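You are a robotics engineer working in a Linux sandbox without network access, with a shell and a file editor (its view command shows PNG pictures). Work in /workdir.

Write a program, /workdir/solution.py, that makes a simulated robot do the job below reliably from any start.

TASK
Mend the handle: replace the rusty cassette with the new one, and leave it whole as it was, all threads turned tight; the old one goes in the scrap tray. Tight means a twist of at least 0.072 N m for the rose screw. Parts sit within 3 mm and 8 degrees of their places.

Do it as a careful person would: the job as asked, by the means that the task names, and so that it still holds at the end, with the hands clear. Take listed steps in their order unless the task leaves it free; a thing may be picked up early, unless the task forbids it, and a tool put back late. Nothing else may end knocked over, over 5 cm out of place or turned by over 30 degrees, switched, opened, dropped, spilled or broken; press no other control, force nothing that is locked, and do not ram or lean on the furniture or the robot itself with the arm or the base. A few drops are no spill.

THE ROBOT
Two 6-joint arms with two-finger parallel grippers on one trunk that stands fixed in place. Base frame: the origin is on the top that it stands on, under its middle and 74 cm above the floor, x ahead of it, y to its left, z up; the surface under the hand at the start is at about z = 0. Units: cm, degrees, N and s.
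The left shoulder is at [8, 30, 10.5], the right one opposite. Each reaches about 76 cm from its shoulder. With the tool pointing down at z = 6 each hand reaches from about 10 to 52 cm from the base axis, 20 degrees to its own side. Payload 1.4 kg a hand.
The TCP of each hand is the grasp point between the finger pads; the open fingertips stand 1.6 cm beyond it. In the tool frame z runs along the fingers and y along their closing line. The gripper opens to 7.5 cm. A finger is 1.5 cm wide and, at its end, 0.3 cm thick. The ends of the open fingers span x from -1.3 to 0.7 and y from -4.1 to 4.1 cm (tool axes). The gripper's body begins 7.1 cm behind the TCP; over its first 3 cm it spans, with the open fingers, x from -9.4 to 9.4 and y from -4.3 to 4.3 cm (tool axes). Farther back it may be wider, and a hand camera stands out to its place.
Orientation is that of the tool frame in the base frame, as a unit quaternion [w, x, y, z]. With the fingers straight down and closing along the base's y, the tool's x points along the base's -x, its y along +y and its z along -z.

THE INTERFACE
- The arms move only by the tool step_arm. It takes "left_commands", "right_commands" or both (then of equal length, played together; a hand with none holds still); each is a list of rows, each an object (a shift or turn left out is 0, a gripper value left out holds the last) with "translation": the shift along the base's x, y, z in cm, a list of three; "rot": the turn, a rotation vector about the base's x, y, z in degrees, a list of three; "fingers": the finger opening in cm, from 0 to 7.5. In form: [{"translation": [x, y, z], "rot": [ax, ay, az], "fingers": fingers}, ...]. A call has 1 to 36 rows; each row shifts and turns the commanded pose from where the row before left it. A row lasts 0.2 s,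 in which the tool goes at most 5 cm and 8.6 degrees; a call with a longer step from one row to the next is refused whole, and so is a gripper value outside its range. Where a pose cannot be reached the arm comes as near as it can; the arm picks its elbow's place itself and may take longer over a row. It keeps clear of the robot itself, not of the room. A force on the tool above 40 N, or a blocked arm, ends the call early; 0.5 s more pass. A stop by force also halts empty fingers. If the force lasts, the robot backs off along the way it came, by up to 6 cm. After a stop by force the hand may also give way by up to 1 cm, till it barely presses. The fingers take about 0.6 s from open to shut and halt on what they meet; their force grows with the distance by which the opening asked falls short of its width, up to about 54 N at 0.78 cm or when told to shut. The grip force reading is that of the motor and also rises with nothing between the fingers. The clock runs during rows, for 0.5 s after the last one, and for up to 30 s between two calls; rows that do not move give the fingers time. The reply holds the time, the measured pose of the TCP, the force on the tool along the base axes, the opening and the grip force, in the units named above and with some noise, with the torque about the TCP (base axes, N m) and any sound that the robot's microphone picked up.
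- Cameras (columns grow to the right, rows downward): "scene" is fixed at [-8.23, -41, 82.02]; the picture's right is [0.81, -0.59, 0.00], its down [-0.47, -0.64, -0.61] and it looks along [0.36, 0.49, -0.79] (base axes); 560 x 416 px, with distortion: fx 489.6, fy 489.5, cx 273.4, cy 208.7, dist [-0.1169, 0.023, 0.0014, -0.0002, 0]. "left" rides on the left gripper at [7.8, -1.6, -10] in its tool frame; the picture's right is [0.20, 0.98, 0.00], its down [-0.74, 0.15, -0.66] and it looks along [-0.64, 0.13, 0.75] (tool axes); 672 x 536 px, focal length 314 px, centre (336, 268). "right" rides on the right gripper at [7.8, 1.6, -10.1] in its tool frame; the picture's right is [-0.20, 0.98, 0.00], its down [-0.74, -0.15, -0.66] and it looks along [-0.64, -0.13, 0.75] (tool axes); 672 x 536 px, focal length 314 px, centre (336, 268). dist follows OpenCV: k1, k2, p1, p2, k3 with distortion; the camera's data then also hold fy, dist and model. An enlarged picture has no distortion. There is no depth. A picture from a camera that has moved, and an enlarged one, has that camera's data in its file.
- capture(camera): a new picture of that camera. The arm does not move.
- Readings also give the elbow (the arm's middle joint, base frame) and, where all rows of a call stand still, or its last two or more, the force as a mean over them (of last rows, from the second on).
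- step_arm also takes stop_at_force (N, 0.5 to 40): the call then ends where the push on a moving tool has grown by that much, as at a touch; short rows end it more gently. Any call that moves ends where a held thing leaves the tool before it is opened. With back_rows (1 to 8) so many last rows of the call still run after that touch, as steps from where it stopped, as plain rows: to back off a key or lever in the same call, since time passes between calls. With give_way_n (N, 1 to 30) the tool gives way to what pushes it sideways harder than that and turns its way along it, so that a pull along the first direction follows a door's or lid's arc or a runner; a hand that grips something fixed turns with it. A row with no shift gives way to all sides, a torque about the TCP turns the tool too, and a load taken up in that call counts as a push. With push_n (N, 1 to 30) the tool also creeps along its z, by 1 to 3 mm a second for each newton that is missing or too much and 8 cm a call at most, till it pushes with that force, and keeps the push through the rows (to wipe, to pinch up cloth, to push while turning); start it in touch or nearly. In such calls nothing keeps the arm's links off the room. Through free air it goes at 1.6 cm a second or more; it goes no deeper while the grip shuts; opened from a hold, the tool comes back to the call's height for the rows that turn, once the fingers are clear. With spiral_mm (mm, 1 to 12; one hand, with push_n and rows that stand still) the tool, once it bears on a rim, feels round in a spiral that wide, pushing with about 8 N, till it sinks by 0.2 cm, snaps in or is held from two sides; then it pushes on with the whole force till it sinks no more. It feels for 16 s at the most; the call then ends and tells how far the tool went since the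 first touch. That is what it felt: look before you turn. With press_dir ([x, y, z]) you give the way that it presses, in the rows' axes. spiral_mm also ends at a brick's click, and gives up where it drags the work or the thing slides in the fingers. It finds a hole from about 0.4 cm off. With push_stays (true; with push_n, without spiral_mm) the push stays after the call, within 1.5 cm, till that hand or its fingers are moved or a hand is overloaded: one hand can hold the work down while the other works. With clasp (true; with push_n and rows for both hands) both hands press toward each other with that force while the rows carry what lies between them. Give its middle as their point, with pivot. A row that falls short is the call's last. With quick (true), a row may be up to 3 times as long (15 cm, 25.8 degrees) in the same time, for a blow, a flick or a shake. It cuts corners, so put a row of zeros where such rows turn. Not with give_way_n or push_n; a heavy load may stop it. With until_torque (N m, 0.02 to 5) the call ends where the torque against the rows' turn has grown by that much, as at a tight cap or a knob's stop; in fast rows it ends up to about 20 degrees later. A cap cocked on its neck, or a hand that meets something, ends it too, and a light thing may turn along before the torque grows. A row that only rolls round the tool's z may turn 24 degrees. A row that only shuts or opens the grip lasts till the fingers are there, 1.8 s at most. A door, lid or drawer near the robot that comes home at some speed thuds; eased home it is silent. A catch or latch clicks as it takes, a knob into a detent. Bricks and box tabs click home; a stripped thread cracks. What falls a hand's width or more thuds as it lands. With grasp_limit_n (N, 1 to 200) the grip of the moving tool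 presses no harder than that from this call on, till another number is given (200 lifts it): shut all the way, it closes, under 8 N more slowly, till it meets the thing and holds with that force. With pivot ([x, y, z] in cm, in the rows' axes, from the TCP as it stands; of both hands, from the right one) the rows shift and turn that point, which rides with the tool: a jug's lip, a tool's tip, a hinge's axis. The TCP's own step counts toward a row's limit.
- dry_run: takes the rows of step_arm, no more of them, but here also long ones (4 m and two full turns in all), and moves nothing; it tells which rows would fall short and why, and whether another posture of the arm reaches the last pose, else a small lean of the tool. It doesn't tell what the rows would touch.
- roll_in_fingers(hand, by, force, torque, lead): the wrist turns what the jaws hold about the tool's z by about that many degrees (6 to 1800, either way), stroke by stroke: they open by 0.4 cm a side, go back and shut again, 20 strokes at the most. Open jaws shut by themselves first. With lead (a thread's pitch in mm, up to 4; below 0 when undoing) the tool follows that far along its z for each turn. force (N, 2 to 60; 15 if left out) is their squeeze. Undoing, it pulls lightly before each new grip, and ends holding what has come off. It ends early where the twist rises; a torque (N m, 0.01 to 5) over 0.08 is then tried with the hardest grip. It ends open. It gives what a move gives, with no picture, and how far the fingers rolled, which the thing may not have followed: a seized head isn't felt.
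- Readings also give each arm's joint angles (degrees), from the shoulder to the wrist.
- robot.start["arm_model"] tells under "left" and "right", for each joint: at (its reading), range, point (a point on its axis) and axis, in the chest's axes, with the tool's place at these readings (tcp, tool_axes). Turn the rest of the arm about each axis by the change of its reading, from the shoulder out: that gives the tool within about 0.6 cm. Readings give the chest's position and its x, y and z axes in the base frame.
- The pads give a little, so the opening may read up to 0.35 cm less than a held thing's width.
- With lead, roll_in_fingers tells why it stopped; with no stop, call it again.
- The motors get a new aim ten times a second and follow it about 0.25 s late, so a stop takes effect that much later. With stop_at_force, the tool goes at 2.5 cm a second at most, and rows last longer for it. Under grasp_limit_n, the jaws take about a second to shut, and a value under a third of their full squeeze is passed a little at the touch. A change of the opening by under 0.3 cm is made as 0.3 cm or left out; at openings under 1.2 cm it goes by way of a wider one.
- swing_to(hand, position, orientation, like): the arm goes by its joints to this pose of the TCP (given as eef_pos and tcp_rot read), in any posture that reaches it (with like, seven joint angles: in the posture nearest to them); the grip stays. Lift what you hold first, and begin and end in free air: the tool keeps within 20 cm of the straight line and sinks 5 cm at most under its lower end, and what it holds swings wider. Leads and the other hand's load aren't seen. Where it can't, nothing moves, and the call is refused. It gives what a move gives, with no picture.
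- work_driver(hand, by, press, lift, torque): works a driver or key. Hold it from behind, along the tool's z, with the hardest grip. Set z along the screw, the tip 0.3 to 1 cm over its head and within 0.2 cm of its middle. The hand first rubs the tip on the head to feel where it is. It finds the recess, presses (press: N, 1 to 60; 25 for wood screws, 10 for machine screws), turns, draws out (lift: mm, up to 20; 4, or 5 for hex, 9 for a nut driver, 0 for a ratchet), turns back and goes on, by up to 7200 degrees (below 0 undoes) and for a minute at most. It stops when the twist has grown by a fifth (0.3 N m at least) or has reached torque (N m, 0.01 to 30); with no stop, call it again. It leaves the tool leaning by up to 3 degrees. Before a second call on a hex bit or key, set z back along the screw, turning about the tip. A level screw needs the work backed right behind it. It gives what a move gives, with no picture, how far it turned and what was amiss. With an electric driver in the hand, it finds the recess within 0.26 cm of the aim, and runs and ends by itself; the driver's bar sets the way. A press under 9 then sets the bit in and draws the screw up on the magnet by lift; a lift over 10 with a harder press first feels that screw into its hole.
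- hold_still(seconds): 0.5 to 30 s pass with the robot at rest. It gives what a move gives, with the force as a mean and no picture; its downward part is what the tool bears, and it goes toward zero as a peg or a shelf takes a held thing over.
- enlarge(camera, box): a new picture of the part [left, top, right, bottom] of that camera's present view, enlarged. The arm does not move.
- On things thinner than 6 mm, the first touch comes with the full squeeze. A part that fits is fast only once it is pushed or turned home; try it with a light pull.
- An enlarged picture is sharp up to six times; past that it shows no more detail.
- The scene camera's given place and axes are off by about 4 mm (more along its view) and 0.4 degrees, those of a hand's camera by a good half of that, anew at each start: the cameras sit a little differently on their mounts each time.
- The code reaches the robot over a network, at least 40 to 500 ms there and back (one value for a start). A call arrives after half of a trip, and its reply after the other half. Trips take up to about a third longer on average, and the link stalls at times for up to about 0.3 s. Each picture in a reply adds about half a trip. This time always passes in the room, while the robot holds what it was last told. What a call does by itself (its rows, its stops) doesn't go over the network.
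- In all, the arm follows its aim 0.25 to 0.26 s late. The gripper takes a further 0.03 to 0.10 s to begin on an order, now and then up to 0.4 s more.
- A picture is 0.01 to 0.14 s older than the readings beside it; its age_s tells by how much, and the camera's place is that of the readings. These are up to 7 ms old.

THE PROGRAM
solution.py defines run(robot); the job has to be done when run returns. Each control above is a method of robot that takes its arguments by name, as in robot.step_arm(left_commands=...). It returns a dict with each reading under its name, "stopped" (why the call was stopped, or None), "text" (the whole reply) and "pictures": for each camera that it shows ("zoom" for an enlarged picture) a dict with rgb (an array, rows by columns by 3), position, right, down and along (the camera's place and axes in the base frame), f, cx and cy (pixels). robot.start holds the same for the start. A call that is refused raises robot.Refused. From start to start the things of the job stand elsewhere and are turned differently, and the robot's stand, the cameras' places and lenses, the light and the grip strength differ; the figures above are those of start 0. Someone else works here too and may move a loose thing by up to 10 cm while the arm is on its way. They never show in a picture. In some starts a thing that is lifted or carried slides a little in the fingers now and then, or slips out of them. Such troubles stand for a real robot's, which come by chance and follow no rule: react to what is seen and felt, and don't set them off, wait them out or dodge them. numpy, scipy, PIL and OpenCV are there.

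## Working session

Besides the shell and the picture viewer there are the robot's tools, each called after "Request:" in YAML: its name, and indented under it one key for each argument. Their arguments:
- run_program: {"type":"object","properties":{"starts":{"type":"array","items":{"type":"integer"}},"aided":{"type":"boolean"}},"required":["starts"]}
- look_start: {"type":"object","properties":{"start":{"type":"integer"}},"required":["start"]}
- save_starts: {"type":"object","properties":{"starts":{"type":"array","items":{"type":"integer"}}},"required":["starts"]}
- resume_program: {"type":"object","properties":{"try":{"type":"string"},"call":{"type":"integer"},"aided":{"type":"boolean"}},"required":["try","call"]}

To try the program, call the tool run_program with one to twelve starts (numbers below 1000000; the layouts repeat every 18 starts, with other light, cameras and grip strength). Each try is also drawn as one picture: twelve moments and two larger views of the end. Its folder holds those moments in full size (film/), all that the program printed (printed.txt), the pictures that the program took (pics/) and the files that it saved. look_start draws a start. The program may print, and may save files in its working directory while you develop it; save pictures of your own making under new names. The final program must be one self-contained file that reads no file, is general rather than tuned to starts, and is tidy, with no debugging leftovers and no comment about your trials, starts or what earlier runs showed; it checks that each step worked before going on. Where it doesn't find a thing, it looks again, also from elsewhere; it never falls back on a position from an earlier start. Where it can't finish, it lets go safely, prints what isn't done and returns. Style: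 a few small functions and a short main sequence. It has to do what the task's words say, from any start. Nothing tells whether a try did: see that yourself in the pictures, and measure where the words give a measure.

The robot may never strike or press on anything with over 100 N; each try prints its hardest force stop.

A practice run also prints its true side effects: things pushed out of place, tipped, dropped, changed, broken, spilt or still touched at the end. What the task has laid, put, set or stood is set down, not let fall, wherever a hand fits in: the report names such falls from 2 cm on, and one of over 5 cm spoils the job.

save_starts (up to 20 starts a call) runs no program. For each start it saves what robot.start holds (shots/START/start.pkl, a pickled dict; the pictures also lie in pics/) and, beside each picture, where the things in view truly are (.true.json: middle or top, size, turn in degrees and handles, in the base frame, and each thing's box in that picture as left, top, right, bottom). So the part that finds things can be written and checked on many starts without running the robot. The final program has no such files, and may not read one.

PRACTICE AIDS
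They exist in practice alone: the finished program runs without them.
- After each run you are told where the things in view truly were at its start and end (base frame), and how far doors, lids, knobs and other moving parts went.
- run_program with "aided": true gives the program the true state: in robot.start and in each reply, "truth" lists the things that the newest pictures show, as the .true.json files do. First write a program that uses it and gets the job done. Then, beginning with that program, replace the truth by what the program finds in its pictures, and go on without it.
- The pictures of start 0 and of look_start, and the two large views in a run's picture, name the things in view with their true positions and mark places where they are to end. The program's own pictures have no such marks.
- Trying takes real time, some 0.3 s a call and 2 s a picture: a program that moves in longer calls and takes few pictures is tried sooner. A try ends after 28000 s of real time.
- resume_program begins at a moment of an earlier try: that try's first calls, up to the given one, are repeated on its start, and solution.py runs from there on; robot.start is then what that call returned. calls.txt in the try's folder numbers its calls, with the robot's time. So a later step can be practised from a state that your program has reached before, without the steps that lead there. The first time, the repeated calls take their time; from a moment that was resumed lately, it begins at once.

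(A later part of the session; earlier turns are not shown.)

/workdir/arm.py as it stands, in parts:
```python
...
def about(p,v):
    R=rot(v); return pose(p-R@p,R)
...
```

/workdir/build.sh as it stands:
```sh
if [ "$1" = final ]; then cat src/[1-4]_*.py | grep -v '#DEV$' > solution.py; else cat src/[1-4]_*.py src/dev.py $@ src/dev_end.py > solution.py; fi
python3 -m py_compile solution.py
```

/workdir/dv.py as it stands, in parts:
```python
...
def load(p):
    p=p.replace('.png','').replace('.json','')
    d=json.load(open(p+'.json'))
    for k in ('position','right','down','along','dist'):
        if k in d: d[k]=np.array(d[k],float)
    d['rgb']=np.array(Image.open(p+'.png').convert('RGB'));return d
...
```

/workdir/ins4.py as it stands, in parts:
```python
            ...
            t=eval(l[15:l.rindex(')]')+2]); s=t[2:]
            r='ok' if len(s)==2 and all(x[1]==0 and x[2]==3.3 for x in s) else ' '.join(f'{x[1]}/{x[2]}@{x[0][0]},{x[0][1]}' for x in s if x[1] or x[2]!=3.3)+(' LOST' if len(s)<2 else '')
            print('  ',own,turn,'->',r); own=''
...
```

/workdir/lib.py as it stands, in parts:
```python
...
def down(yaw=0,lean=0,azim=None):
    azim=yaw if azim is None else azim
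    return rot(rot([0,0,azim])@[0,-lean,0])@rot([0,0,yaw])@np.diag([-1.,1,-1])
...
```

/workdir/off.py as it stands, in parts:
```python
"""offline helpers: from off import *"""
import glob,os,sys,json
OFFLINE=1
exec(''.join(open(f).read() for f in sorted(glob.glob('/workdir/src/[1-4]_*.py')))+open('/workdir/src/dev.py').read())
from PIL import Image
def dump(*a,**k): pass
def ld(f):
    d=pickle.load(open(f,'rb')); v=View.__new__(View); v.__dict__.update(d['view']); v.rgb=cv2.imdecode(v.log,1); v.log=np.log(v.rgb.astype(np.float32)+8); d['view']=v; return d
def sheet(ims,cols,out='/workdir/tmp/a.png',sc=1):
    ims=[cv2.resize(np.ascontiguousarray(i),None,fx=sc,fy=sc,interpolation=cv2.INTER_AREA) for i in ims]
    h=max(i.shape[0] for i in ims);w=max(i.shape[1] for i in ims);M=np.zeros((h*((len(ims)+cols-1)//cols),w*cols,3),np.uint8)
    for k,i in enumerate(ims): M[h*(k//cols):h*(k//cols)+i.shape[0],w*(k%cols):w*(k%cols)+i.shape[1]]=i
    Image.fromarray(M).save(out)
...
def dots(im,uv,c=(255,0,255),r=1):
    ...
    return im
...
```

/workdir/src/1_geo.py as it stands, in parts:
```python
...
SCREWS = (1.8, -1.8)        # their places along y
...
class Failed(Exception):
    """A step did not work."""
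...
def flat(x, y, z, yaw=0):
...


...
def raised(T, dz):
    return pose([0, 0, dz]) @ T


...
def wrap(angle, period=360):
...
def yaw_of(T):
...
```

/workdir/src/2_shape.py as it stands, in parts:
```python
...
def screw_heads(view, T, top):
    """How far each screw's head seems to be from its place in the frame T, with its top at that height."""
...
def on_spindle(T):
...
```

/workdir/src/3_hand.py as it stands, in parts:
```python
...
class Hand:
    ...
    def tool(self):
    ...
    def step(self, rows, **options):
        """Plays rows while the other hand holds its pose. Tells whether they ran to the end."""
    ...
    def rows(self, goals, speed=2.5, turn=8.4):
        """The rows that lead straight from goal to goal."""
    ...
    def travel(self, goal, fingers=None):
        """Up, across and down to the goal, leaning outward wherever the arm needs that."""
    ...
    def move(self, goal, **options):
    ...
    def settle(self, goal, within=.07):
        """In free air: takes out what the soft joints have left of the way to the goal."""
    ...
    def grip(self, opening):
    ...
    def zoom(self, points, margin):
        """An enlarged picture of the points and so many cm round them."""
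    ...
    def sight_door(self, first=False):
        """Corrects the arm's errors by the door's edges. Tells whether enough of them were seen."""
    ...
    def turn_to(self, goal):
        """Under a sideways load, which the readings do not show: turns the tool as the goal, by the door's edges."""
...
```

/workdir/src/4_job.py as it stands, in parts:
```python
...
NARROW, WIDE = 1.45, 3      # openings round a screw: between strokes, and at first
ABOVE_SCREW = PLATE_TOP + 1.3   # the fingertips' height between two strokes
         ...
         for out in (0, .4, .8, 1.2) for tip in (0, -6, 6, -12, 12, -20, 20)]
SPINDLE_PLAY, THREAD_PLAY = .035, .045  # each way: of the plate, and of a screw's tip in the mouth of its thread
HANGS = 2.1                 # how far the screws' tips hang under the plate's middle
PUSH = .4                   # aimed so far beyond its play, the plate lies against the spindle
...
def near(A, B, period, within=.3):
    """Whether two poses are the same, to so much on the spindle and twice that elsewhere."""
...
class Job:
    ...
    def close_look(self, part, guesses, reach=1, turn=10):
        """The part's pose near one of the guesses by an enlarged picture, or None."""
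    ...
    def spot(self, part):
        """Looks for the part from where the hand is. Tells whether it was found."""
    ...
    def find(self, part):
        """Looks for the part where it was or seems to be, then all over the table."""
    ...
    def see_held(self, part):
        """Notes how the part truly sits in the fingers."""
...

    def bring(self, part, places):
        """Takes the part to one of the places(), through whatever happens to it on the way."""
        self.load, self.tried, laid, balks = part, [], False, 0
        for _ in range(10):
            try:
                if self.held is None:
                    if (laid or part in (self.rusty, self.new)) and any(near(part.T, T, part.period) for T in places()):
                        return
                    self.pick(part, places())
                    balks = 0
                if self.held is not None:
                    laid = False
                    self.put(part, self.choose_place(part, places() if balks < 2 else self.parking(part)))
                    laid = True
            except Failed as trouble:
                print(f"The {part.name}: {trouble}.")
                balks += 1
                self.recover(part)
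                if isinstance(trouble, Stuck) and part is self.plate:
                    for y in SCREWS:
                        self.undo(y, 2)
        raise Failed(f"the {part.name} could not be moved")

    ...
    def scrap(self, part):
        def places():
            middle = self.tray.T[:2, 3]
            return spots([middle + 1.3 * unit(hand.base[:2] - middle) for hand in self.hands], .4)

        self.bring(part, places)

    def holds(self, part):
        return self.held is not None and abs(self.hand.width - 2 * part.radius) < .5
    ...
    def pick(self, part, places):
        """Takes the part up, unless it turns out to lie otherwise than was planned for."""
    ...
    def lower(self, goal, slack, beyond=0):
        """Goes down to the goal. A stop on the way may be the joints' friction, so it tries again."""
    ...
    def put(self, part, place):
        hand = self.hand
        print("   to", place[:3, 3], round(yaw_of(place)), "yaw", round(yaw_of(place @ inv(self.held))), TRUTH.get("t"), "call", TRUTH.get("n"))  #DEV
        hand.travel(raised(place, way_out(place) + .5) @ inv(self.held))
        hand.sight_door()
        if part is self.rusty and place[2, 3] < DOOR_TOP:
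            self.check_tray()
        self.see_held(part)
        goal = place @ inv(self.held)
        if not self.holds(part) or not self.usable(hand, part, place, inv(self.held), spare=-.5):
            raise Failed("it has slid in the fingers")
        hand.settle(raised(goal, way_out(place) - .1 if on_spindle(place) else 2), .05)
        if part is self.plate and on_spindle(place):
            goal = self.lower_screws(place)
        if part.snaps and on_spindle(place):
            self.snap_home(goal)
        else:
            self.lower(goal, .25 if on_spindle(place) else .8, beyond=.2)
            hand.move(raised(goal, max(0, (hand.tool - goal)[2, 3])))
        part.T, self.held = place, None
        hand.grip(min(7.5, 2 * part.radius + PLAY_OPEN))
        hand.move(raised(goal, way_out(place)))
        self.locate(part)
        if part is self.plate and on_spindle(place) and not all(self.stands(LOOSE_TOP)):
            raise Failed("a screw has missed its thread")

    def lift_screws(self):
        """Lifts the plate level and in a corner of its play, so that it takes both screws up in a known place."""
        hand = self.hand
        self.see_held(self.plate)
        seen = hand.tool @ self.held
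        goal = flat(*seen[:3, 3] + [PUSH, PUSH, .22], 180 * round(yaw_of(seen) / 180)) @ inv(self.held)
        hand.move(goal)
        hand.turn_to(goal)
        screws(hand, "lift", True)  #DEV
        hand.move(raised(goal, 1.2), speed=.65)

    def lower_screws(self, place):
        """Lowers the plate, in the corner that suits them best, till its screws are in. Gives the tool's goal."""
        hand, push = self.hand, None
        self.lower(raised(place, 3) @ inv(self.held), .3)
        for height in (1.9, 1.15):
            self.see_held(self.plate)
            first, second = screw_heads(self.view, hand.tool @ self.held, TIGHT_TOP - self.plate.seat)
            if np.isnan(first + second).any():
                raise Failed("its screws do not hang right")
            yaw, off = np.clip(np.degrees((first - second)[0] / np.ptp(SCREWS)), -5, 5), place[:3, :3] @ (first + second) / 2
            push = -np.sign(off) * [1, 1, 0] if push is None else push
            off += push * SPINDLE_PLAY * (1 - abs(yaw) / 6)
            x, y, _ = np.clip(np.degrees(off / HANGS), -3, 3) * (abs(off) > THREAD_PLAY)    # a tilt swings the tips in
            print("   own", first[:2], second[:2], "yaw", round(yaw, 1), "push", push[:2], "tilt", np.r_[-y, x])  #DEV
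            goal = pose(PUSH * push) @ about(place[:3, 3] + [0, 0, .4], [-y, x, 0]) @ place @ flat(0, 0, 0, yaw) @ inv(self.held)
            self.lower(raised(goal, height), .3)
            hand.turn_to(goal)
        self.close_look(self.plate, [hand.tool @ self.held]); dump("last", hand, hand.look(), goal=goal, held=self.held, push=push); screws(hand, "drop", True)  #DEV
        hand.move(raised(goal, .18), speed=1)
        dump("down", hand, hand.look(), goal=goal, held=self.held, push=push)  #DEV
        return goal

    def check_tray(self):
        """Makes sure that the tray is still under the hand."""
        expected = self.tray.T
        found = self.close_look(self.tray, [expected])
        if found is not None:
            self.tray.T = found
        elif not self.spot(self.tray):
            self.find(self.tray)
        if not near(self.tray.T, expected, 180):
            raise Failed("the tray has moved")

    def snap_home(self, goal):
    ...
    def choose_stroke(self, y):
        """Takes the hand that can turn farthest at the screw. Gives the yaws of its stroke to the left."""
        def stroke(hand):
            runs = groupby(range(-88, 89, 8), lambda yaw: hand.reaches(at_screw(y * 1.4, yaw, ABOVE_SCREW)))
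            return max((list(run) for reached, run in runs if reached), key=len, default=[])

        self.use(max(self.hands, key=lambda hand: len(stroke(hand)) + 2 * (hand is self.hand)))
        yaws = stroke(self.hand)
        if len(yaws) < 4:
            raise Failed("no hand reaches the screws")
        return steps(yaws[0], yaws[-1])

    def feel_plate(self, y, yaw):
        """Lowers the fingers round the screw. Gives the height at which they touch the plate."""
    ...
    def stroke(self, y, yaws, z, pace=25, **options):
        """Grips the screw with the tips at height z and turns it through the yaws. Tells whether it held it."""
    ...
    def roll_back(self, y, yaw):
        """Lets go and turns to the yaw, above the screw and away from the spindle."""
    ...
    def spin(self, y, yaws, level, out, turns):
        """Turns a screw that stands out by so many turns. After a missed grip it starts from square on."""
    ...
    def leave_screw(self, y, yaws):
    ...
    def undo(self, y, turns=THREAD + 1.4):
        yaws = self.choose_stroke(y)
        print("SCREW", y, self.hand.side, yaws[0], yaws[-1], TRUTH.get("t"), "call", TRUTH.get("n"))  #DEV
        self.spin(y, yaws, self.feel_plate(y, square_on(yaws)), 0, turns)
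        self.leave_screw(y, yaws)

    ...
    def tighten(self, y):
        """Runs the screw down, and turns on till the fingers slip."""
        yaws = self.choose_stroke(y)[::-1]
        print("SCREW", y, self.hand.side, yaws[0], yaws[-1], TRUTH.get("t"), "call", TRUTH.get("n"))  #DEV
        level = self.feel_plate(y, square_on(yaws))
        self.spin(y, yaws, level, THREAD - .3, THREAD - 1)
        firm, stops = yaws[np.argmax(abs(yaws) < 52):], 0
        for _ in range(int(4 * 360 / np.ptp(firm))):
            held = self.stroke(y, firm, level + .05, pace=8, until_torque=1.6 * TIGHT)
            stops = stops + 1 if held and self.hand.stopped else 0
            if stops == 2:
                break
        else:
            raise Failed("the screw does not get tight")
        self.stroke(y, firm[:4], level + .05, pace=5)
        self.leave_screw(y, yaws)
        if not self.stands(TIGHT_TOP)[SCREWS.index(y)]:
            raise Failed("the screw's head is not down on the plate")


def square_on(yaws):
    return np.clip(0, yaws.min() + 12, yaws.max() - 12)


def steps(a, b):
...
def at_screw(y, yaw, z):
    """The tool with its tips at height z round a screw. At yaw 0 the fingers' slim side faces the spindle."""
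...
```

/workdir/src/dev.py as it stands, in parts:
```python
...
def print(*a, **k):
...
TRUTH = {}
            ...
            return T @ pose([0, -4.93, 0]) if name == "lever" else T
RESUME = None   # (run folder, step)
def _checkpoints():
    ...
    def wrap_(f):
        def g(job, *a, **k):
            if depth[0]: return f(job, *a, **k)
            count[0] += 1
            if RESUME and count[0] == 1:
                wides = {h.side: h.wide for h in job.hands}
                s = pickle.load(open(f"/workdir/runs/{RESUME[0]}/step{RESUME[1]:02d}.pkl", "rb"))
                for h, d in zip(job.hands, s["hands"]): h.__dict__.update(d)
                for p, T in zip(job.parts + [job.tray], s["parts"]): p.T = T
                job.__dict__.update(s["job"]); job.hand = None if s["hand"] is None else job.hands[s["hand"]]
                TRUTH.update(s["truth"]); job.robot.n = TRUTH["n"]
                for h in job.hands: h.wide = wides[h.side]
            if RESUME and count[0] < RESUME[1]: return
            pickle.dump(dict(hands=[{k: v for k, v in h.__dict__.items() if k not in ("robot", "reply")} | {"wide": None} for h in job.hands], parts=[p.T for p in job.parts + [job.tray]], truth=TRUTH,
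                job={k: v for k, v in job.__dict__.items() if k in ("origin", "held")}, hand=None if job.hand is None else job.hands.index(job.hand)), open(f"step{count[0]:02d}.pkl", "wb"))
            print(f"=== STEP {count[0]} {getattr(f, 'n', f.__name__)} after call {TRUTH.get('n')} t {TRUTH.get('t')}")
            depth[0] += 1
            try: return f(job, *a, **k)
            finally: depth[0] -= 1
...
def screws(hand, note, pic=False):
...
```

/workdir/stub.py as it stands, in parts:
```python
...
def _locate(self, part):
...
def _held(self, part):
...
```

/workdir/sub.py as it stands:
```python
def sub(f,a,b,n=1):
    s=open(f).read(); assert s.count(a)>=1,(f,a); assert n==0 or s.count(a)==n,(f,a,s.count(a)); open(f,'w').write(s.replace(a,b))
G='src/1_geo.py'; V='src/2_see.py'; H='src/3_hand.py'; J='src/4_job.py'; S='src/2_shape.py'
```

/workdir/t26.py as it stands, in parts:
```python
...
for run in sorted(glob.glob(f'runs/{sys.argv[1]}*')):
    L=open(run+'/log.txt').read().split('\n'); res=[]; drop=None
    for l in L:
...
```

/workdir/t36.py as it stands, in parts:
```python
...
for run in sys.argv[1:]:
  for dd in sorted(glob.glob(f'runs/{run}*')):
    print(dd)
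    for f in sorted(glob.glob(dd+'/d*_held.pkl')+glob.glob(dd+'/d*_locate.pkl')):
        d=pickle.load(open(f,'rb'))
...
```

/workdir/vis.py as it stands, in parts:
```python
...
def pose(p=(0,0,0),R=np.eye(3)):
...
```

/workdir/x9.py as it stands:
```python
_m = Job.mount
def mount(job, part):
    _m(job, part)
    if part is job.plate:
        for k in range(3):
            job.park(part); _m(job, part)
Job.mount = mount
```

```bash
cd /workdir && cat > t37.py <<'E'
from off import *
for run in sys.argv[1:]:
  for dd in sorted(glob.glob(f'runs/{run}*')):
    out=[];n=0
    for f in sorted(glob.glob(dd+'/d*_held.pkl')+glob.glob(dd+'/d*_locate.pkl')):
        d=pickle.load(open(f,'rb'))
        if d.get('part')!='plate' or d['found'] is None: continue
        d=ld(f); T=d['found']
        seated=on_spindle(T) and T[2,3]<4.8
        if seated and n: break
        a,b=screw_heads(d['view'],T,1.7 if seated else 1.2)
        if seated: s=np.r_[a[:2],b[:2]]
        else: n+=1; out.append(np.r_[a[:2],b[:2]])
    if not out: continue
    o=np.nanmedian(out,0)
    res=[l for l in open(dd+'/log.txt') if l.startswith('truly') and "4.5, " in l]
    r=''
    for l in res:
        t=eval(l[15:l.rindex(')]')+2]); sc=t[2:]
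        r=' '.join(f'{x[1]}/{x[2]}' for x in sc); break
    print(dd[5:],'seated diff',(s[:2]-s[2:]),'hang mean',(o[:2]+o[2:])/2,'diff',o[:2]-o[2:],r)
E
OMP_NUM_THREADS=1 python3 t37.py 054 058 060 2>/dev/null
```

```text
054_start200 seated diff [0.02 0.04] hang mean [ 0. -0.] diff [0.03 0.03] 0/3.3 0/3.3
054_start201 seated diff [-0.    0.02] hang mean [-0.02 -0.01] diff [0.02 0.03] 0/3.3 0/3.3
054_start202 seated diff [0.06 0.03] hang mean [-0.01 -0.06] diff [-0.02  0.07] 0/3.3 84/3.1
054_start203 seated diff [-0.    0.03] hang mean [ 0.01 -0.04] diff [-0.08  0.02] 0/3.3 13/3.4
054_start204 seated diff [0.   0.06] hang mean [-0.03 -0.01] diff [-0.    0.06] 0/3.3 0/3.3
054_start205 seated diff [0.05 0.02] hang mean [-0.03  0.01] diff [0.   0.01] 10/3.2 0/3.3
054_start206 seated diff [-0.03 -0.03] hang mean [-0.03  0.04] diff [-0.02 -0.01] 0/3.3 0/3.3
054_start207 seated diff [-0.01 -0.02] hang mean [-0.03 -0.01] diff [ 0. -0.] 0/3.3 0/3.3
054_start208 seated diff [0.01 0.05] hang mean [-0.02 -0.02] diff [0.   0.05] 0/3.3 0/3.3
054_start209 seated diff [0.03 0.03] hang mean [-0.03 -0.02] diff [-0.03  0.03] 0/3.3 0/3.3
054_start210 seated diff [0.24 0.05] hang mean [-0.03 -0.04] diff [0.02 0.07] 15/3.4 13/3.3
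054_start211 seated diff [-0.04  0.04] hang mean [-0.03  0.02] diff [-0.03  0.05] 0/3.3 0/3.3
058_start212 seated diff [-0.01  0.06] hang mean [-0.02 -0.04] diff [0.01 0.08] 
058_start214 seated diff [-0.03  0.  ] hang mean [-0.02 -0.02] diff [0. 0.] 
058_start215 seated diff [ 0.   -0.02] hang mean [-0.   -0.02] diff [-0.01 -0.  ] 
058_start216 seated diff [-0.04 -0.  ] hang mean [ 0.01 -0.02] diff [-0.    0.02] 
058_start217 seated diff [ 0.43 -0.03] hang mean [-0.01  0.02] diff [ 0.05 -0.01] 
058_start218 seated diff [0.07 0.01] hang mean [-0.02 -0.02] diff [0.02 0.02] 
058_start219 seated diff [0.02 0.04] hang mean [-0.02 -0.04] diff [0.03 0.05] 
058_start220 seated diff [-0.01  0.  ] hang mean [-0.01  0.04] diff [0.02 0.01] 
058_start221 seated diff [0.17 0.01] hang mean [-0.01 -0.02] diff [-0.01  0.02] 
058_start222 seated diff [-0.05  0.04] hang mean [ 0.   -0.02] diff [0.1  0.05] 
058_start223 seated diff [0.08 0.04] hang mean [-0.02 -0.05] diff [0.07 0.06] 
060_start224 seated diff [-0.02  0.01] hang mean [-0.03 -0.05] diff [-0.02  0.01] 0/3.3 0/3.3
060_start225 seated diff [-0.01  0.02] hang mean [-0.02 -0.06] diff [0.04 0.04] 11/3.4 11/3.4
060_start226 seated diff [-0.03 -0.04] hang mean [-0.01 -0.03] diff [ 0.04 -0.04] 0/3.3 0/3.3
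060_start227 seated diff [ 0.06 -0.01] hang mean [-0.04 -0.02] diff [ 0.02 -0.01] 0/3.3 0/3.3
060_start228 seated diff [0.02 0.06] hang mean [-0.03 -0.05] diff [0.01 0.03] 0/3.3 0/3.3
060_start229 seated diff [0.01 0.02] hang mean [-0.   -0.02] diff [-0.03  0.03] 0/3.3 0/3.3
060_start230 seated diff [0.01 0.05] hang mean [0.01 0.03] diff [-0.08 -0.17] 0/3.3 0/3.3
060_start231 seated diff [0.   0.01] hang mean [-0.01 -0.  ] diff [0. 0.] 11/3.4 0/3.3
060_start232 seated diff [ 0.02 -0.03] hang mean [-0.03 -0.09] diff [ 0.04 -0.02] 0/3.3 0/3.3
060_start233 seated diff [0.01 0.02] hang mean [-0.03 -0.02] diff [0.02 0.01] 15/3.4 0/3.3
060_start234 seated diff [-0.02  0.02] hang mean [-0.01 -0.02] diff [-0.02  0.02] 11/3.4 0/3.3
060_start235 seated diff [0.03 0.02] hang mean [-0.04 -0.04] diff [-0.01  0.03] 0/3.3 0/3.3
```

```bash
cd /workdir; grep -n "=== STEP [678]" runs/085_start237/log.txt | sed 's/.*=== /=== /'; cat > e1.py <<'E'
RESUME=("085_start237",8)
def heads(job, note):
    hand=job.hand
    hand.travel(pose([-2, 0, 13], down(0)))
    hand.sight_door()
    T=job.close_look(job.plate,[flat(0,0,4.5)])
    a,b=screw_heads(job.view,T,1.7)
    print("The heads",note,a[:2].round(3),b[:2].round(3),"diff",(a-b)[:2].round(3))
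def twiddle(job,y,a,b):
    yaws=job.choose_stroke(y)
    level=job.feel_plate(y,square_on(yaws))
    job.stroke(y,steps(a,b),level+.3,pace=8)
    job.leave_screw(y,yaws)
def bring(job,part,places):
    heads(job,"start")
    twiddle(job,-1.8,8,-8); heads(job,"-y cw16")
    twiddle(job,1.8,20,-20); heads(job,"+y cw40")
    job.load=part
    job.pick(part,places())
    screws(job.hand,"up",True)
    T=job.close_look(job.plate,[job.hand.tool@job.held]); a,b=screw_heads(job.view,T,1.2)
    print("The heads up",a[:2].round(3),b[:2].round(3),"diff",(a-b)[:2].round(3))
    raise SystemError
_b=Job.bring
def bring_(job,part,places):
    if part is not job.plate: return _b(job,part,places)
    Job.x=bring
    return _wrapped(job,part,places)
E
python3 - <<'E'
s=open('/workdir/src/dev.py').read()
s=s.replace('''            try: return f(job, *a, **k)''','''            try: return (EXPERIMENT or f)(job, *a, **k)''').replace('RESUME = None ','EXPERIMENT = None\nRESUME = None ')
open('/workdir/src/dev.py','w').write(s)
s=open('/workdir/e1.py').read()
s=s[:s.index('_b=Job')]+'EXPERIMENT=bring\n'
open('/workdir/e1.py','w').write(s)
E
sh build.sh e1.py
```

```text
=== STEP 6 tries after call 73 t 104.0
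=== STEP 7 tries after call 126 t 249.2
=== STEP 8 bring after call 222 t 469.2
```

Request:
resume_program:
  try: "085_start237"
  call: 222
  aided: true

```text
start 237: the program ran to its end; ended at 574 s after 70 calls; force stops 1, the hardest at 53 N; side effects: none; picture: runs/086_start237/film.png
truly, at the start (base frame, cm): new cassette middle [31.5, -44.4, 0.5], turned -88.0 degrees; rose cover middle [23.0, -17.5, 4.8], turned -90.0 degrees; door lever middle [23.0, -12.6, 8.1], turned -90.0 degrees; scrap tray middle [31.2, 17.5, 1.1], turned -98.0 degrees; door handle leaflet middle [53.7, -8.4, 13.3], turned -101.0 degrees; cross screwdriver middle [11.0, 10.6, 1.5], turned -94.0 degrees
truly, at the end (base frame, cm): new cassette middle [31.5, -44.4, 0.5], turned -88.0 degrees; rose plate middle [23.0, -17.5, 4.9], turned -89.0 degrees; rose screw middle [23.0, -15.7, 4.7], turned -32.0 degrees; rose screw middle [23.0, -19.3, 4.7], turned -155.0 degrees; rose cover middle [19.0, -10.7, 4.8], turned -60.0 degrees; door lever middle [17.4, -20.6, 2.8], turned -90.0 degrees; rusty cassette middle [23.0, -17.5, 4.0], turned -90.0 degrees; scrap tray middle [31.2, 17.5, 1.1], turned -98.0 degrees; cross screwdriver middle [11.0, 10.6, 1.5], turned -94.0 degrees
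The heads start [0.03 0.01] [ 0.03 -0.05] diff [0.01 0.06]
The heads -y cw16 [0.03 0.01] [ 0.03 -0.02] diff [0.01 0.02]
The heads +y cw40 [ 0.03 -0.03] [ 0.03 -0.01] diff [-0.   -0.02]
Not done, as it has slipped out of the fingers: lift off the plate, scrap the rusty cassette, fit the new cassette, fit the plate, tighten the first screw, tighten the second screw, press on the cover, press on the lever.
RESULT ended 574.2
```

```bash
cd /workdir && cat > e2.py <<'E'
RESUME=("085_start237",8)
def bring(job,part,places):
    job.load=part
    def lift_screws():
        hand=job.hand
        job.see_held(job.plate)
        seen = hand.tool @ job.held
        goal = flat(*seen[:3, 3] + [0, 0, .2], 180 * round(yaw_of(seen) / 180)) @ inv(job.held)
        def show(note):
            T=job.close_look(job.plate,[hand.tool@job.held],.25)
            up=max(0,T[2,3]-5.0)
            a,b=screw_heads(job.view,T,6.2+up-T[2,3])
            print("The heads",note,"z",T[2,3].round(2),a[:2].round(3),b[:2].round(3),"diff",(a-b)[:2].round(3),[t["foot_top_z"][0] for t in TRUTH["now"] if "screw"==t["name"][-5:]])
        hand.move(goal); hand.turn_to(goal); show("start")
        for up in (.35,.42,.5,.6,.8):
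            hand.move(raised(goal,up),speed=.2); show(f"up {up}")
            hand.move(goal,speed=.5); show("down")
        raise SystemError
    job.lift_screws=lift_screws
    job.pick(part,places())
EXPERIMENT=bring
E
sh build.sh e2.py
```

```text
(no output)
```

Request:
resume_program:
  try: "085_start237"
  call: 222
  aided: true

```text
start 237: the program ran to its end; ended at 513 s after 37 calls; force stops 0; side effects: handle plate is still touched; picture: runs/087_start237/film.png
truly, at the start (base frame, cm): new cassette middle [31.5, -44.4, 0.5], turned -88.0 degrees; rose cover middle [23.0, -17.5, 4.8], turned -90.0 degrees; door lever middle [23.0, -12.6, 8.1], turned -90.0 degrees; scrap tray middle [31.2, 17.5, 1.1], turned -98.0 degrees; door handle leaflet middle [53.7, -8.4, 13.3], turned -101.0 degrees; cross screwdriver middle [11.0, 10.6, 1.5], turned -94.0 degrees
truly, at the end (base frame, cm): new cassette middle [31.5, -44.4, 0.5], turned -88.0 degrees; rose plate middle [23.0, -17.5, 5.2], turned -91.0 degrees; rose screw middle [23.0, -15.7, 4.7], turned 9.0 degrees; rose screw middle [23.0, -19.3, 4.7], turned -136.0 degrees; rose cover middle [19.0, -10.7, 4.8], turned -60.0 degrees; door lever middle [17.4, -20.6, 2.8], turned -90.0 degrees; rusty cassette middle [23.0, -17.5, 4.0], turned -90.0 degrees; handle scrap top [31.2, 17.5, 0.4], turned -98.0 degrees; door handle leaflet middle [53.7, -8.4, 13.3], turned -101.0 degrees; cross screwdriver middle [11.0, 10.6, 1.5], turned -94.0 degrees; scrap tray middle [31.2, 17.5, 1.1], turned -98.0 degrees
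The heads start z 4.67 [ 0.04 -0.01] [ 0.03 -0.07] diff [0.01 0.07] [3.3, 3.3]
The heads up 0.35 z 5.1 [0.05 0.  ] [ 0.04 -0.07] diff [0.01 0.07] [3.4, 3.4]
The heads down z 4.88 [ 0.02 -0.03] [ 0.   -0.08] diff [0.02 0.05] [3.3, 3.3]
The heads up 0.42 z 5.23 [ 0.05 -0.01] [ 0.03 -0.07] diff [0.02 0.06] [3.5, 3.5]
The heads down z 4.84 [ 0.03 -0.02] [ 0.01 -0.08] diff [0.03 0.07] [3.3, 3.3]
The heads up 0.5 z 5.17 [ 0.05 -0.01] [ 0.04 -0.07] diff [0.01 0.06] [3.4, 3.5]
The heads down z 4.82 [0.05 0.  ] [ 0.03 -0.05] diff [0.02 0.05] [3.3, 3.3]
The heads up 0.6 z 5.32 [ 0.03 -0.02] [ 0.03 -0.05] diff [0.   0.03] [3.6, 3.6]
The heads down z 4.79 [ 0.   -0.04] [-0.02 -0.07] diff [0.02 0.03] [3.3, 3.3]
The heads up 0.8 z 5.53 [0.03 0.03] [0.03 0.  ] diff [0.   0.03] [3.8, 3.8]
The heads down z 4.84 [0.03 0.01] [0.03 0.02] diff [ 0.01 -0.01] [3.3, 3.3]
RESULT CRASH SystemError() 512.7
```

```bash
cd /workdir; cat > e3.py <<'E'
RESUME=("085_start237",8)
def heads(job, note):
    hand=job.hand
    hand.travel(pose([-2, 0, 13], down(0)))
    hand.sight_door()
    T=job.close_look(job.plate,[flat(0,0,4.5)])
    a,b=screw_heads(job.view,T,1.7)
    print("The heads",note,"b-a",(b-a)[:2].round(3), "b", b[:2].round(2))
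def twiddle(job,y,seq,off=(0,0)):
    hand=job.hand
    yaws=job.choose_stroke(y)
    level=job.feel_plate(y,square_on(yaws))
    at=lambda yaw,z: pose([*off,0])@at_screw(y,yaw,z)
    job.roll_back(y,seq[0]); hand.sight_door(); hand.settle(at(seq[0],ABOVE_SCREW))
    z=level+.35
    hand.step(hand.rows([at(seq[0],z)],.8)+[{}, {"fingers":0}])
    hand.step(hand.rows([at(a,z) for a in seq[1:]],turn=8)+[{},{},{"fingers":NARROW},{}])
    job.leave_screw(y,yaws)
def bring(job,part,places):
    twiddle(job,1.8,[8,-8]); heads(job,"ref")
    for off in ((0,0),(0,.12),(0,-.12),(.12,0),(-.12,0),(0,0)):
        twiddle(job,-1.8,[5,-15,15],off); heads(job,f"T2 {off}")
    for off in ((0,0),(0,.12),(0,-.12)):
        twiddle(job,-1.8,[-15,15],off); heads(job,f"ccw only {off}")
    raise SystemError
EXPERIMENT=bring
E
sh build.sh e3.py
```

```text
(no output)
```

Request:
resume_program:
  try: "085_start237"
  call: 222
  aided: true

```text
start 237: the program ran to its end; ended at 818 s after 229 calls; force stops 0; side effects: none; picture: runs/088_start237/film.png
truly, at the start (base frame, cm): new cassette middle [31.5, -44.4, 0.5], turned -88.0 degrees; rose cover middle [23.0, -17.5, 4.8], turned -90.0 degrees; door lever middle [23.0, -12.6, 8.1], turned -90.0 degrees; scrap tray middle [31.2, 17.5, 1.1], turned -98.0 degrees; door handle leaflet middle [53.7, -8.4, 13.3], turned -101.0 degrees; cross screwdriver middle [11.0, 10.6, 1.5], turned -94.0 degrees
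truly, at the end (base frame, cm): new cassette middle [31.5, -44.4, 0.5], turned -88.0 degrees; rose plate middle [23.0, -17.5, 4.9], turned -90.0 degrees; rose screw middle [23.0, -15.7, 4.7], turned -7.0 degrees; rose screw middle [23.0, -19.3, 4.7], turned 160.0 degrees; rose cover middle [19.0, -10.7, 4.8], turned -60.0 degrees; door lever middle [17.4, -20.6, 2.8], turned -90.0 degrees; rusty cassette middle [23.0, -17.5, 4.0], turned -90.0 degrees; scrap tray middle [31.2, 17.5, 1.1], turned -98.0 degrees; cross screwdriver middle [11.0, 10.6, 1.5], turned -94.0 degrees; door handle leaflet middle [53.7, -8.4, 13.3], turned -101.0 degrees
The heads ref b-a [ 0.   -0.02] b [ 0.03 -0.04]
The heads T2 (0, 0) b-a [ 0.   -0.02] b [ 0.03 -0.03]
The heads T2 (0, 0.12) b-a [-0.01  0.02] b [ 0.02 -0.01]
The heads T2 (0, -0.12) b-a [0.   0.02] b [ 0.03 -0.01]
The heads T2 (0.12, 0) b-a [-0.01  0.02] b [ 0.02 -0.01]
The heads T2 (-0.12, 0) b-a [-0.01  0.02] b [ 0.02 -0.02]
The heads T2 (0, 0) b-a [0.   0.02] b [ 0.02 -0.02]
The heads ccw only (0, 0) b-a [-0.01  0.02] b [ 0.02 -0.02]
The heads ccw only (0, 0.12) b-a [-0.  0.] b [ 0.02 -0.02]
The heads ccw only (0, -0.12) b-a [-0.01  0.03] b [ 0.02 -0.02]
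RESULT CRASH SystemError() 817.4
```

```bash
cd /workdir && cat > t38.py <<'E'
import pickle,glob,sys
for f in sorted(glob.glob(f'runs/{sys.argv[1]}*/d*_locate.pkl')):
    d=pickle.load(open(f,'rb')); print(f[-16:],[(t['yaw'],t['foot_top_z'][0]) for t in d['truth'] if t['name']=='rose screw'])
E
python3 t38.py 088; grep -v "door\|see\|heads" runs/088_start237/log.txt | cut -c1-150 | head -12
```

```text
/d001_locate.pkl [(-7.0, 3.3), (-136.0, 3.3)]
/d002_locate.pkl [(-7.0, 3.3), (-148.0, 3.3)]
/d003_locate.pkl [(-7.0, 3.3), (-162.0, 3.3)]
/d004_locate.pkl [(-7.0, 3.3), (-170.0, 3.3)]
/d005_locate.pkl [(-7.0, 3.3), (-177.0, 3.3)]
/d006_locate.pkl [(-7.0, 3.3), (172.0, 3.3)]
/d007_locate.pkl [(-7.0, 3.3), (160.0, 3.3)]
/d009_locate.pkl [(-7.0, 3.3), (160.0, 3.3)]
/d011_locate.pkl [(-7.0, 3.3), (160.0, 3.3)]
/d013_locate.pkl [(-7.0, 3.3), (160.0, 3.3)]
=== STEP 8 bring after call 222 t 469.2
   stop: stopped in row 6 (right hand): the force on the tool changed by as much as was a [-0.11  1.77  7.02]
   touch [0.  1.2 0.9] [-0.11  1.77  7.02]
   stop: stopped in row 6 (right hand): the force on the tool changed by as much as was a [-0.05 -1.78  6.97]
   touch [ 0.7 -0.5  1.2] [-0.05 -1.78  6.97]
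   stop: , approached as far as the arm can: row 3 (row 3: joint 6 at its end (1 is at the shoulder); short by 0.1 cm and 6.0 degrees) [ 0.07 -1.97  7
   stop: stopped in row 5 (right hand): the force on the tool changed by as much as was a [-0.09 -1.89  6.97]
   touch [-0.5  0.3  1. ] [-0.09 -1.89  6.97]
   stop: , approached as far as the arm can: row 2 (row 2: joint 6 at its end (1 is at the shoulder); short by 0.1 cm and 3.0 degrees) [ 0.05 -1.66  7
   stop: stopped in row 5 (right hand): the force on the tool changed by as much as was a [-0.03 -1.83  7.02]
   touch [-1.1  0.1  1.2] [-0.03 -1.83  7.02]
   stop: , approached as far as the arm can: row 3 (row 3: joint 6 at its end (1 is at the shoulder); short by 0.1 cm and 6.0 degrees) [ 0.1  -2.12  7
```

```bash
cd /workdir && python3 - <<'E'
s=open('e3.py').read()
s=s.replace("    level=job.feel_plate","    seq=np.array(seq)+square_on(yaws)\n    level=job.feel_plate")
s=s.replace("[5,-15,15]","[2,-14,12]").replace("[-15,15]","[-18,12]").replace('"b", b[:2].round(2))','[t["yaw"] for t in TRUTH["now"] if t["name"]=="rose screw"])')
open('e3.py','w').write(s)
E
sh build.sh e3.py; grep SCREW runs/085_start237/log.txt | cut -c1-100 | sed 's/.*SCREW/SCREW/'; grep -h SCREW runs/060_*/log.txt | sed 's/.*SCREW/SCREW/' | awk '{print $2,$3,$4,$5}' | sort | uniq -c | awk '$4<$5'
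```

```text
SCREW 1.8 right -88.0 72.0 104.0 call 73
SCREW -1.8 right 0.0 88.0 249.2 call 126
SCREW 1.8 right 72.0 -88.0 1090.3 call 702
SCREW -1.8 right 88.0 0.0 1235.1 call 766
      1 -1.8 left -64.0 88.0
      4 -1.8 left -80.0 88.0
      1 -1.8 right -16.0 88.0
      2 -1.8 right -8.0 88.0
      1 -1.8 right 0.0 88.0
      1 -1.8 right 16.0 88.0
      3 -1.8 right 8.0 88.0
      1 1.8 left -88.0 -8.0
      3 1.8 right -88.0 56.0
      4 1.8 right -88.0 64.0
      2 1.8 right -88.0 72.0
      3 1.8 right -88.0 80.0
```

Request:
resume_program:
  try: "085_start237"
  call: 222
  aided: true

```text
start 237: the program ran to its end; ended at 811 s after 205 calls; force stops 0; side effects: none; picture: runs/089_start237/film.png
truly, at the start (base frame, cm): new cassette middle [31.5, -44.4, 0.5], turned -88.0 degrees; rose cover middle [23.0, -17.5, 4.8], turned -90.0 degrees; door lever middle [23.0, -12.6, 8.1], turned -90.0 degrees; scrap tray middle [31.2, 17.5, 1.1], turned -98.0 degrees; door handle leaflet middle [53.7, -8.4, 13.3], turned -101.0 degrees; cross screwdriver middle [11.0, 10.6, 1.5], turned -94.0 degrees
truly, at the end (base frame, cm): new cassette middle [31.5, -44.4, 0.5], turned -88.0 degrees; rose plate middle [23.0, -17.5, 4.9], turned -90.0 degrees; rose screw middle [23.0, -15.7, 4.7], turned -6.0 degrees; rose screw middle [23.0, -19.3, 4.7], turned -137.0 degrees; rose cover middle [19.0, -10.7, 4.8], turned -60.0 degrees; door lever middle [17.4, -20.6, 2.8], turned -90.0 degrees; rusty cassette middle [23.0, -17.5, 4.0], turned -90.0 degrees; scrap tray middle [31.2, 17.5, 1.1], turned -98.0 degrees; cross screwdriver middle [11.0, 10.6, 1.5], turned -94.0 degrees; door handle leaflet middle [53.7, -8.4, 13.3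], turned -101.0 degrees
The heads ref b-a [ 0.   -0.03] [-6.0, -136.0]
The heads T2 (0, 0) b-a [0.   0.02] [-6.0, -148.0]
The heads T2 (0, 0.12) b-a [-0.03 -0.02] [-6.0, -138.0]
The heads T2 (0, -0.12) b-a [-0.    0.02] [-6.0, -151.0]
The heads T2 (0.12, 0) b-a [-0.03  0.04] [-6.0, -140.0]
The heads T2 (-0.12, 0) b-a [-0.03 -0.01] [-6.0, -124.0]
The heads T2 (0, 0) b-a [0.01 0.02] [-6.0, -137.0]
The heads ccw only (0, 0) b-a [0.01 0.01] [-6.0, -137.0]
The heads ccw only (0, 0.12) b-a [0.   0.02] [-6.0, -137.0]
The heads ccw only (0, -0.12) b-a [0.   0.02] [-6.0, -137.0]
RESULT CRASH SystemError() 810.1
```

```bash
cd /workdir && grep -v "door\|see\|force on the" runs/089_start237/log.txt | cut -c1-190 | head -40; sed -n 30,48p runs/089_start237/calls.txt | cut -c1-200
```

```text
=== STEP 8 bring after call 222 t 469.2
   touch [0.2 0.  0.4] [-0.12  1.73  7.04]
The heads ref b-a [ 0.   -0.03] [-6.0, -136.0]
   touch [-0.5 -0.7  0.3] [-0.02 -1.72  6.98]
The heads T2 (0, 0) b-a [0.   0.02] [-6.0, -148.0]
   touch [ 0.  -1.1  0.5] [ 0.04 -1.83  6.99]
The heads T2 (0, 0.12) b-a [-0.03 -0.02] [-6.0, -138.0]
   touch [-0.8 -1.  -0.4] [ 0.14 -1.83  6.99]
The heads T2 (0, -0.12) b-a [-0.    0.02] [-6.0, -151.0]
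   touch [-0.8  0.2  0.9] [-0.07 -1.84  7.  ]
The heads T2 (0.12, 0) b-a [-0.03  0.04] [-6.0, -140.0]
   touch [ 0.5 -1.   0. ] [-0.08 -1.74  7.01]
The heads T2 (-0.12, 0) b-a [-0.03 -0.01] [-6.0, -124.0]
   touch [ 0.3 -0.1 -0.1] [ 0.07 -1.7   7.  ]
The heads T2 (0, 0) b-a [0.01 0.02] [-6.0, -137.0]
   touch [-0.7  0.   0.1] [ 0.1  -1.81  7.01]
The heads ccw only (0, 0) b-a [0.01 0.01] [-6.0, -137.0]
   touch [0.3 0.2 0.2] [ 0.02 -1.88  7.  ]
   stop: , approached as far as the arm can: row 1 (row 1: joint 6 at its end (1 is at the shoulder); short by 0.3 cm and 1.0 degrees) [ 0.04 -1.91  8.24]
The heads ccw only (0, 0.12) b-a [0.   0.02] [-6.0, -137.0]
   touch [-0.9 -0.1 -0.1] [ 0.01 -1.7   7.  ]
  | back [ 0.12 -0.2  -0.11] [-0.7 -0.6  0. ]   stop: , approached as far as the arm can: row 1 (row 1: joint 6 at its end (1 is at the shoulder); short by 0.3 cm and 0.0 degrees) [ 0.12 -2.
   stop: , approached as far as the arm can: row 1 (row 1: joint 6 at its end (1 is at the shoulder); short by 0.4 cm and 0.0 degrees) [ 0.15 -1.94  8.24]
The heads ccw only (0, -0.12) b-a [0.   0.02] [-6.0, -137.0]
Traceback (most recent call last):
  File "solution.py", line 1509, in run
    try: _run(robot); print("RESULT ended", TRUTH["t"])
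         ~~~~^^^^^^^
  File "solution.py", line 1400, in run
    step(*things)
    ~~~~^^^^^^^^^
  File "solution.py", line 1099, in park
    self.bring(part, lambda: self.parking(part))
    ~~~~~~~~~~^^^^^^^^^^^^^^^^^^^^^^^^^^^^^^^^^^
  File "solution.py", line 1463, in g
    try: return (EXPERIMENT or f)(job, *a, **k)
                ~~~~~~~~~~~~~~~~~^^^^^^^^^^^^^^
  File "solution.py", line 1504, in bring
    raise SystemError
SystemError
30 47.4 s enlarge
31 50.5 s step_arm
32 50.7 s capture
33 51.0 s enlarge
34 52.4 s step_arm
35 53.5 s step_arm
36 56.0 s step_arm
37 57.1 s step_arm
38 58.6 s step_arm
39 60.6 s step_arm
40 63.0 s step_arm
41 63.2 s capture
42 63.5 s enlarge
43 64.8 s step_arm
44 66.0 s step_arm
45 67.0 s step_arm
46 69.1 s step_arm
47 70.2 s step_arm
48 71.7 s step_arm
```

```bash
cd /workdir && cat > e4.py <<'E'
RESUME=("085_start237",8)
def bring(job,part,places):
    hand=job.hand; y=-1.8
    yaws=job.choose_stroke(y)
    level=job.feel_plate(y,square_on(yaws)); z=level+.35
    def show(note):
        hand.zoom([0,0,5.5],3.5)
        print("The",note,round(wrap(yaw_of(hand.tool)+90)),hand.width,hand.twist,[(t["yaw"],t["foot_top_z"][0],t["tilt"]) for t in TRUTH["now"] if t["name"]=="rose screw"][1:])
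    job.roll_back(y,30); hand.sight_door(); hand.settle(at_screw(y,30,ABOVE_SCREW))
    hand.step(hand.rows([at_screw(y,30,z)],.8)+[{}, {"fingers":0}]); show("shut")
    for a in (14,30,40,60,80,60,80):
        hand.step(hand.rows([at_screw(y,a,z)],turn=8)+[{}]); show(a)
    hand.grip(NARROW); show("open")
    raise SystemError
EXPERIMENT=bring
E
sh build.sh e4.py
```

```text
(no output)
```

Request:
resume_program:
  try: "085_start237"
  call: 222
  aided: true

```text
start 237: the program ran to its end; ended at 501 s after 30 calls; force stops 0; side effects: none; picture: runs/090_start237/film.png
truly, at the start (base frame, cm): new cassette middle [31.5, -44.4, 0.5], turned -88.0 degrees; rose cover middle [23.0, -17.5, 4.8], turned -90.0 degrees; door lever middle [23.0, -12.6, 8.1], turned -90.0 degrees; scrap tray middle [31.2, 17.5, 1.1], turned -98.0 degrees; door handle leaflet middle [53.7, -8.4, 13.3], turned -101.0 degrees; cross screwdriver middle [11.0, 10.6, 1.5], turned -94.0 degrees
truly, at the end (base frame, cm): new cassette middle [31.5, -44.4, 0.5], turned -88.0 degrees; rose plate middle [23.0, -17.5, 4.9], turned -90.0 degrees; rose screw middle [23.0, -15.7, 4.7], turned 9.0 degrees; rose screw middle [23.0, -19.3, 4.7], turned -147.0 degrees; rose cover middle [19.0, -10.7, 4.8], turned -60.0 degrees; door lever middle [17.4, -20.6, 2.8], turned -90.0 degrees; rusty cassette middle [23.0, -17.5, 4.0], turned -90.0 degrees; door handle leaflet middle [53.7, -8.4, 13.3], turned -101.0 degrees; scrap tray middle [31.2, 17.5, 1.1], turned -98.0 degrees; cross screwdriver middle [11.0, 10.6, 1.5], turned -94.0 degrees
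RESULT CRASH SystemError() 500.8
```

```bash
cd /workdir && grep "^The " runs/090_start237/log.txt; grep -c . runs/090_start237/printed.txt; head -5 runs/090_start237/printed.txt
```

```text
The shut 30 0.77 -0.02 [(-136.0, 3.3, 0)]
The 14 14 0.77 0.0 [(-151.0, 3.3, 0)]
The 30 29 0.78 0.04 [(-148.0, 3.3, 0)]
The 40 40 0.77 0.0 [(-149.0, 3.3, 0)]
The 60 59 0.77 -0.02 [(-148.0, 3.3, 0)]
The 80 79 0.77 -0.02 [(-148.0, 3.3, 0)]
The 60 60 0.77 -0.02 [(-166.0, 3.3, 0)]
The 80 80 0.77 -0.01 [(-147.0, 3.3, 0)]
The open 80 1.47 0.0 [(-147.0, 3.3, 0)]
1
RESULT CRASH SystemError() 500.8
```

```bash
cd /workdir; ls runs/054_start200 | grep -v "^d[0-9]\|^step"; python3 - <<'E'
from sub import *
sub(J,'''        self.spin(y, yaws, self.feel_plate(y, square_on(yaws)), 0, turns)
''','''        level = self.feel_plate(y, square_on(yaws))
        self.spin(y, yaws, level, 0, turns)
        self.stroke(y, square_on(yaws) + np.array([5, -20, -20, 20]), level + .35, pace=8)   # into the thread's mouth
''')
sub(J,'np.clip(0, yaws.min() + 12, yaws.max() - 12)','np.clip(0, yaws.min() + 20, yaws.max() - 20)')
sub(J,'if len(yaws) < 4:','if len(yaws) < 6:')
sub(J,'''        goal = flat(*seen[:3, 3] + [PUSH, PUSH, .22], 180 * round(yaw_of(seen) / 180)) @ inv(self.held)
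''','''        goal = flat(*seen[:3, 3], 180 * round(yaw_of(seen) / 180)) @ pose([PUSH, PUSH, .22]) @ inv(self.held)
''')
a=open(J).read(); i=a.index('            yaw, off = np.clip(np.degrees((first - second)'); j=a.index('            self.lower(raised(goal, height), .3)')
a=a[:i]+'''            yaw, off = np.clip(np.degrees((first - second)[0] / np.ptp(SCREWS)), -5, 5), (first + second) / 2
            push = np.sign(SPINDLE_PLAY - off) * [1, 1, 0] if push is None else push
            off += push * SPINDLE_PLAY * (1 - abs(yaw) / 6)
            x, y, _ = np.clip(np.degrees(off / HANGS), -3, 3) * (abs(off) > THREAD_PLAY)    # a tilt swings the tips in
            print("   own", first[:2], second[:2], "yaw", round(yaw, 1), "push", push[:2], "tilt", np.r_[-y, x])  #DEV
            goal = place @ pose(PUSH * push) @ about(np.array([0, 0, .4]), [-y, x, 0]) @ flat(0, 0, 0, yaw) @ inv(self.held)
'''+a[j:]
open(J,'w').write(a)
sub(J,'SPINDLE_PLAY, THREAD_PLAY = .035, .045','SPINDLE_PLAY, THREAD_PLAY = .035, .06')
sub(J,'''    def bring(self, part, places):''','''    def bring(self, part, places, within=.3):''')
sub(J,'any(near(part.T, T, part.period) for T in places())','any(near(part.T, T, part.period, within) for T in places())')
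sub(J,'''        self.bring(part, places)

    def holds''','''        self.bring(part, places, .7)

    def holds''')
sub(J,'''            self.check_tray()
''','''            place = pose(self.tray_shift()) @ place
''')
sub(J,'''    def check_tray(self):
        """Makes sure that the tray is still under the hand."""
        expected = self.tray.T
        found = self.close_look(self.tray, [expected])
        if found is not None:
            self.tray.T = found
        elif not self.spot(self.tray):
            self.find(self.tray)
        if not near(self.tray.T, expected, 180):
            raise Failed("the tray has moved")
''','''    def tray_shift(self):
        """How far the tray under the hand is from where it was taken to be."""
        expected = self.tray.T
        found = self.close_look(self.tray, [expected])
        if found is not None:
            self.tray.T = found
        elif not self.spot(self.tray):
            self.find(self.tray)
            raise Failed("the tray was not under it")
        if not near(self.tray.T, expected, 180, .7):
            raise Failed("the tray has moved")
        return (self.tray.T - expected)[:3, 3]
''')
E
cat runs/054_start200/printed.txt | head
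```

```text
calls.txt
film
film.png
log.txt
pics
printed.txt
solution.py
start.pkl
The rusty cassette: the left hand was stopped on its way.
The rusty cassette: it has slipped out of the fingers.
The plate: a screw has missed its thread.
The plate: a screw has missed its thread.
RESULT ended 1283.1
```

```bash
cd /workdir && python3 - <<'E'
from sub import *
sub(J,'''def square_on(yaws):
    return np.clip(0, yaws.min() + 20, yaws.max() - 20)''','''def square_on(yaws, room=12):
    return np.clip(0, yaws.min() + room, yaws.max() - room)''')
sub(J,'square_on(yaws) + np.array([5, -20, -20, 20])','square_on(yaws, 20) + np.array([5, -20, -20, 20])')
E
sed -i 's/range(3)/range(2)/' x9.py; sh build.sh x9.py
```

```text
(no output)
```

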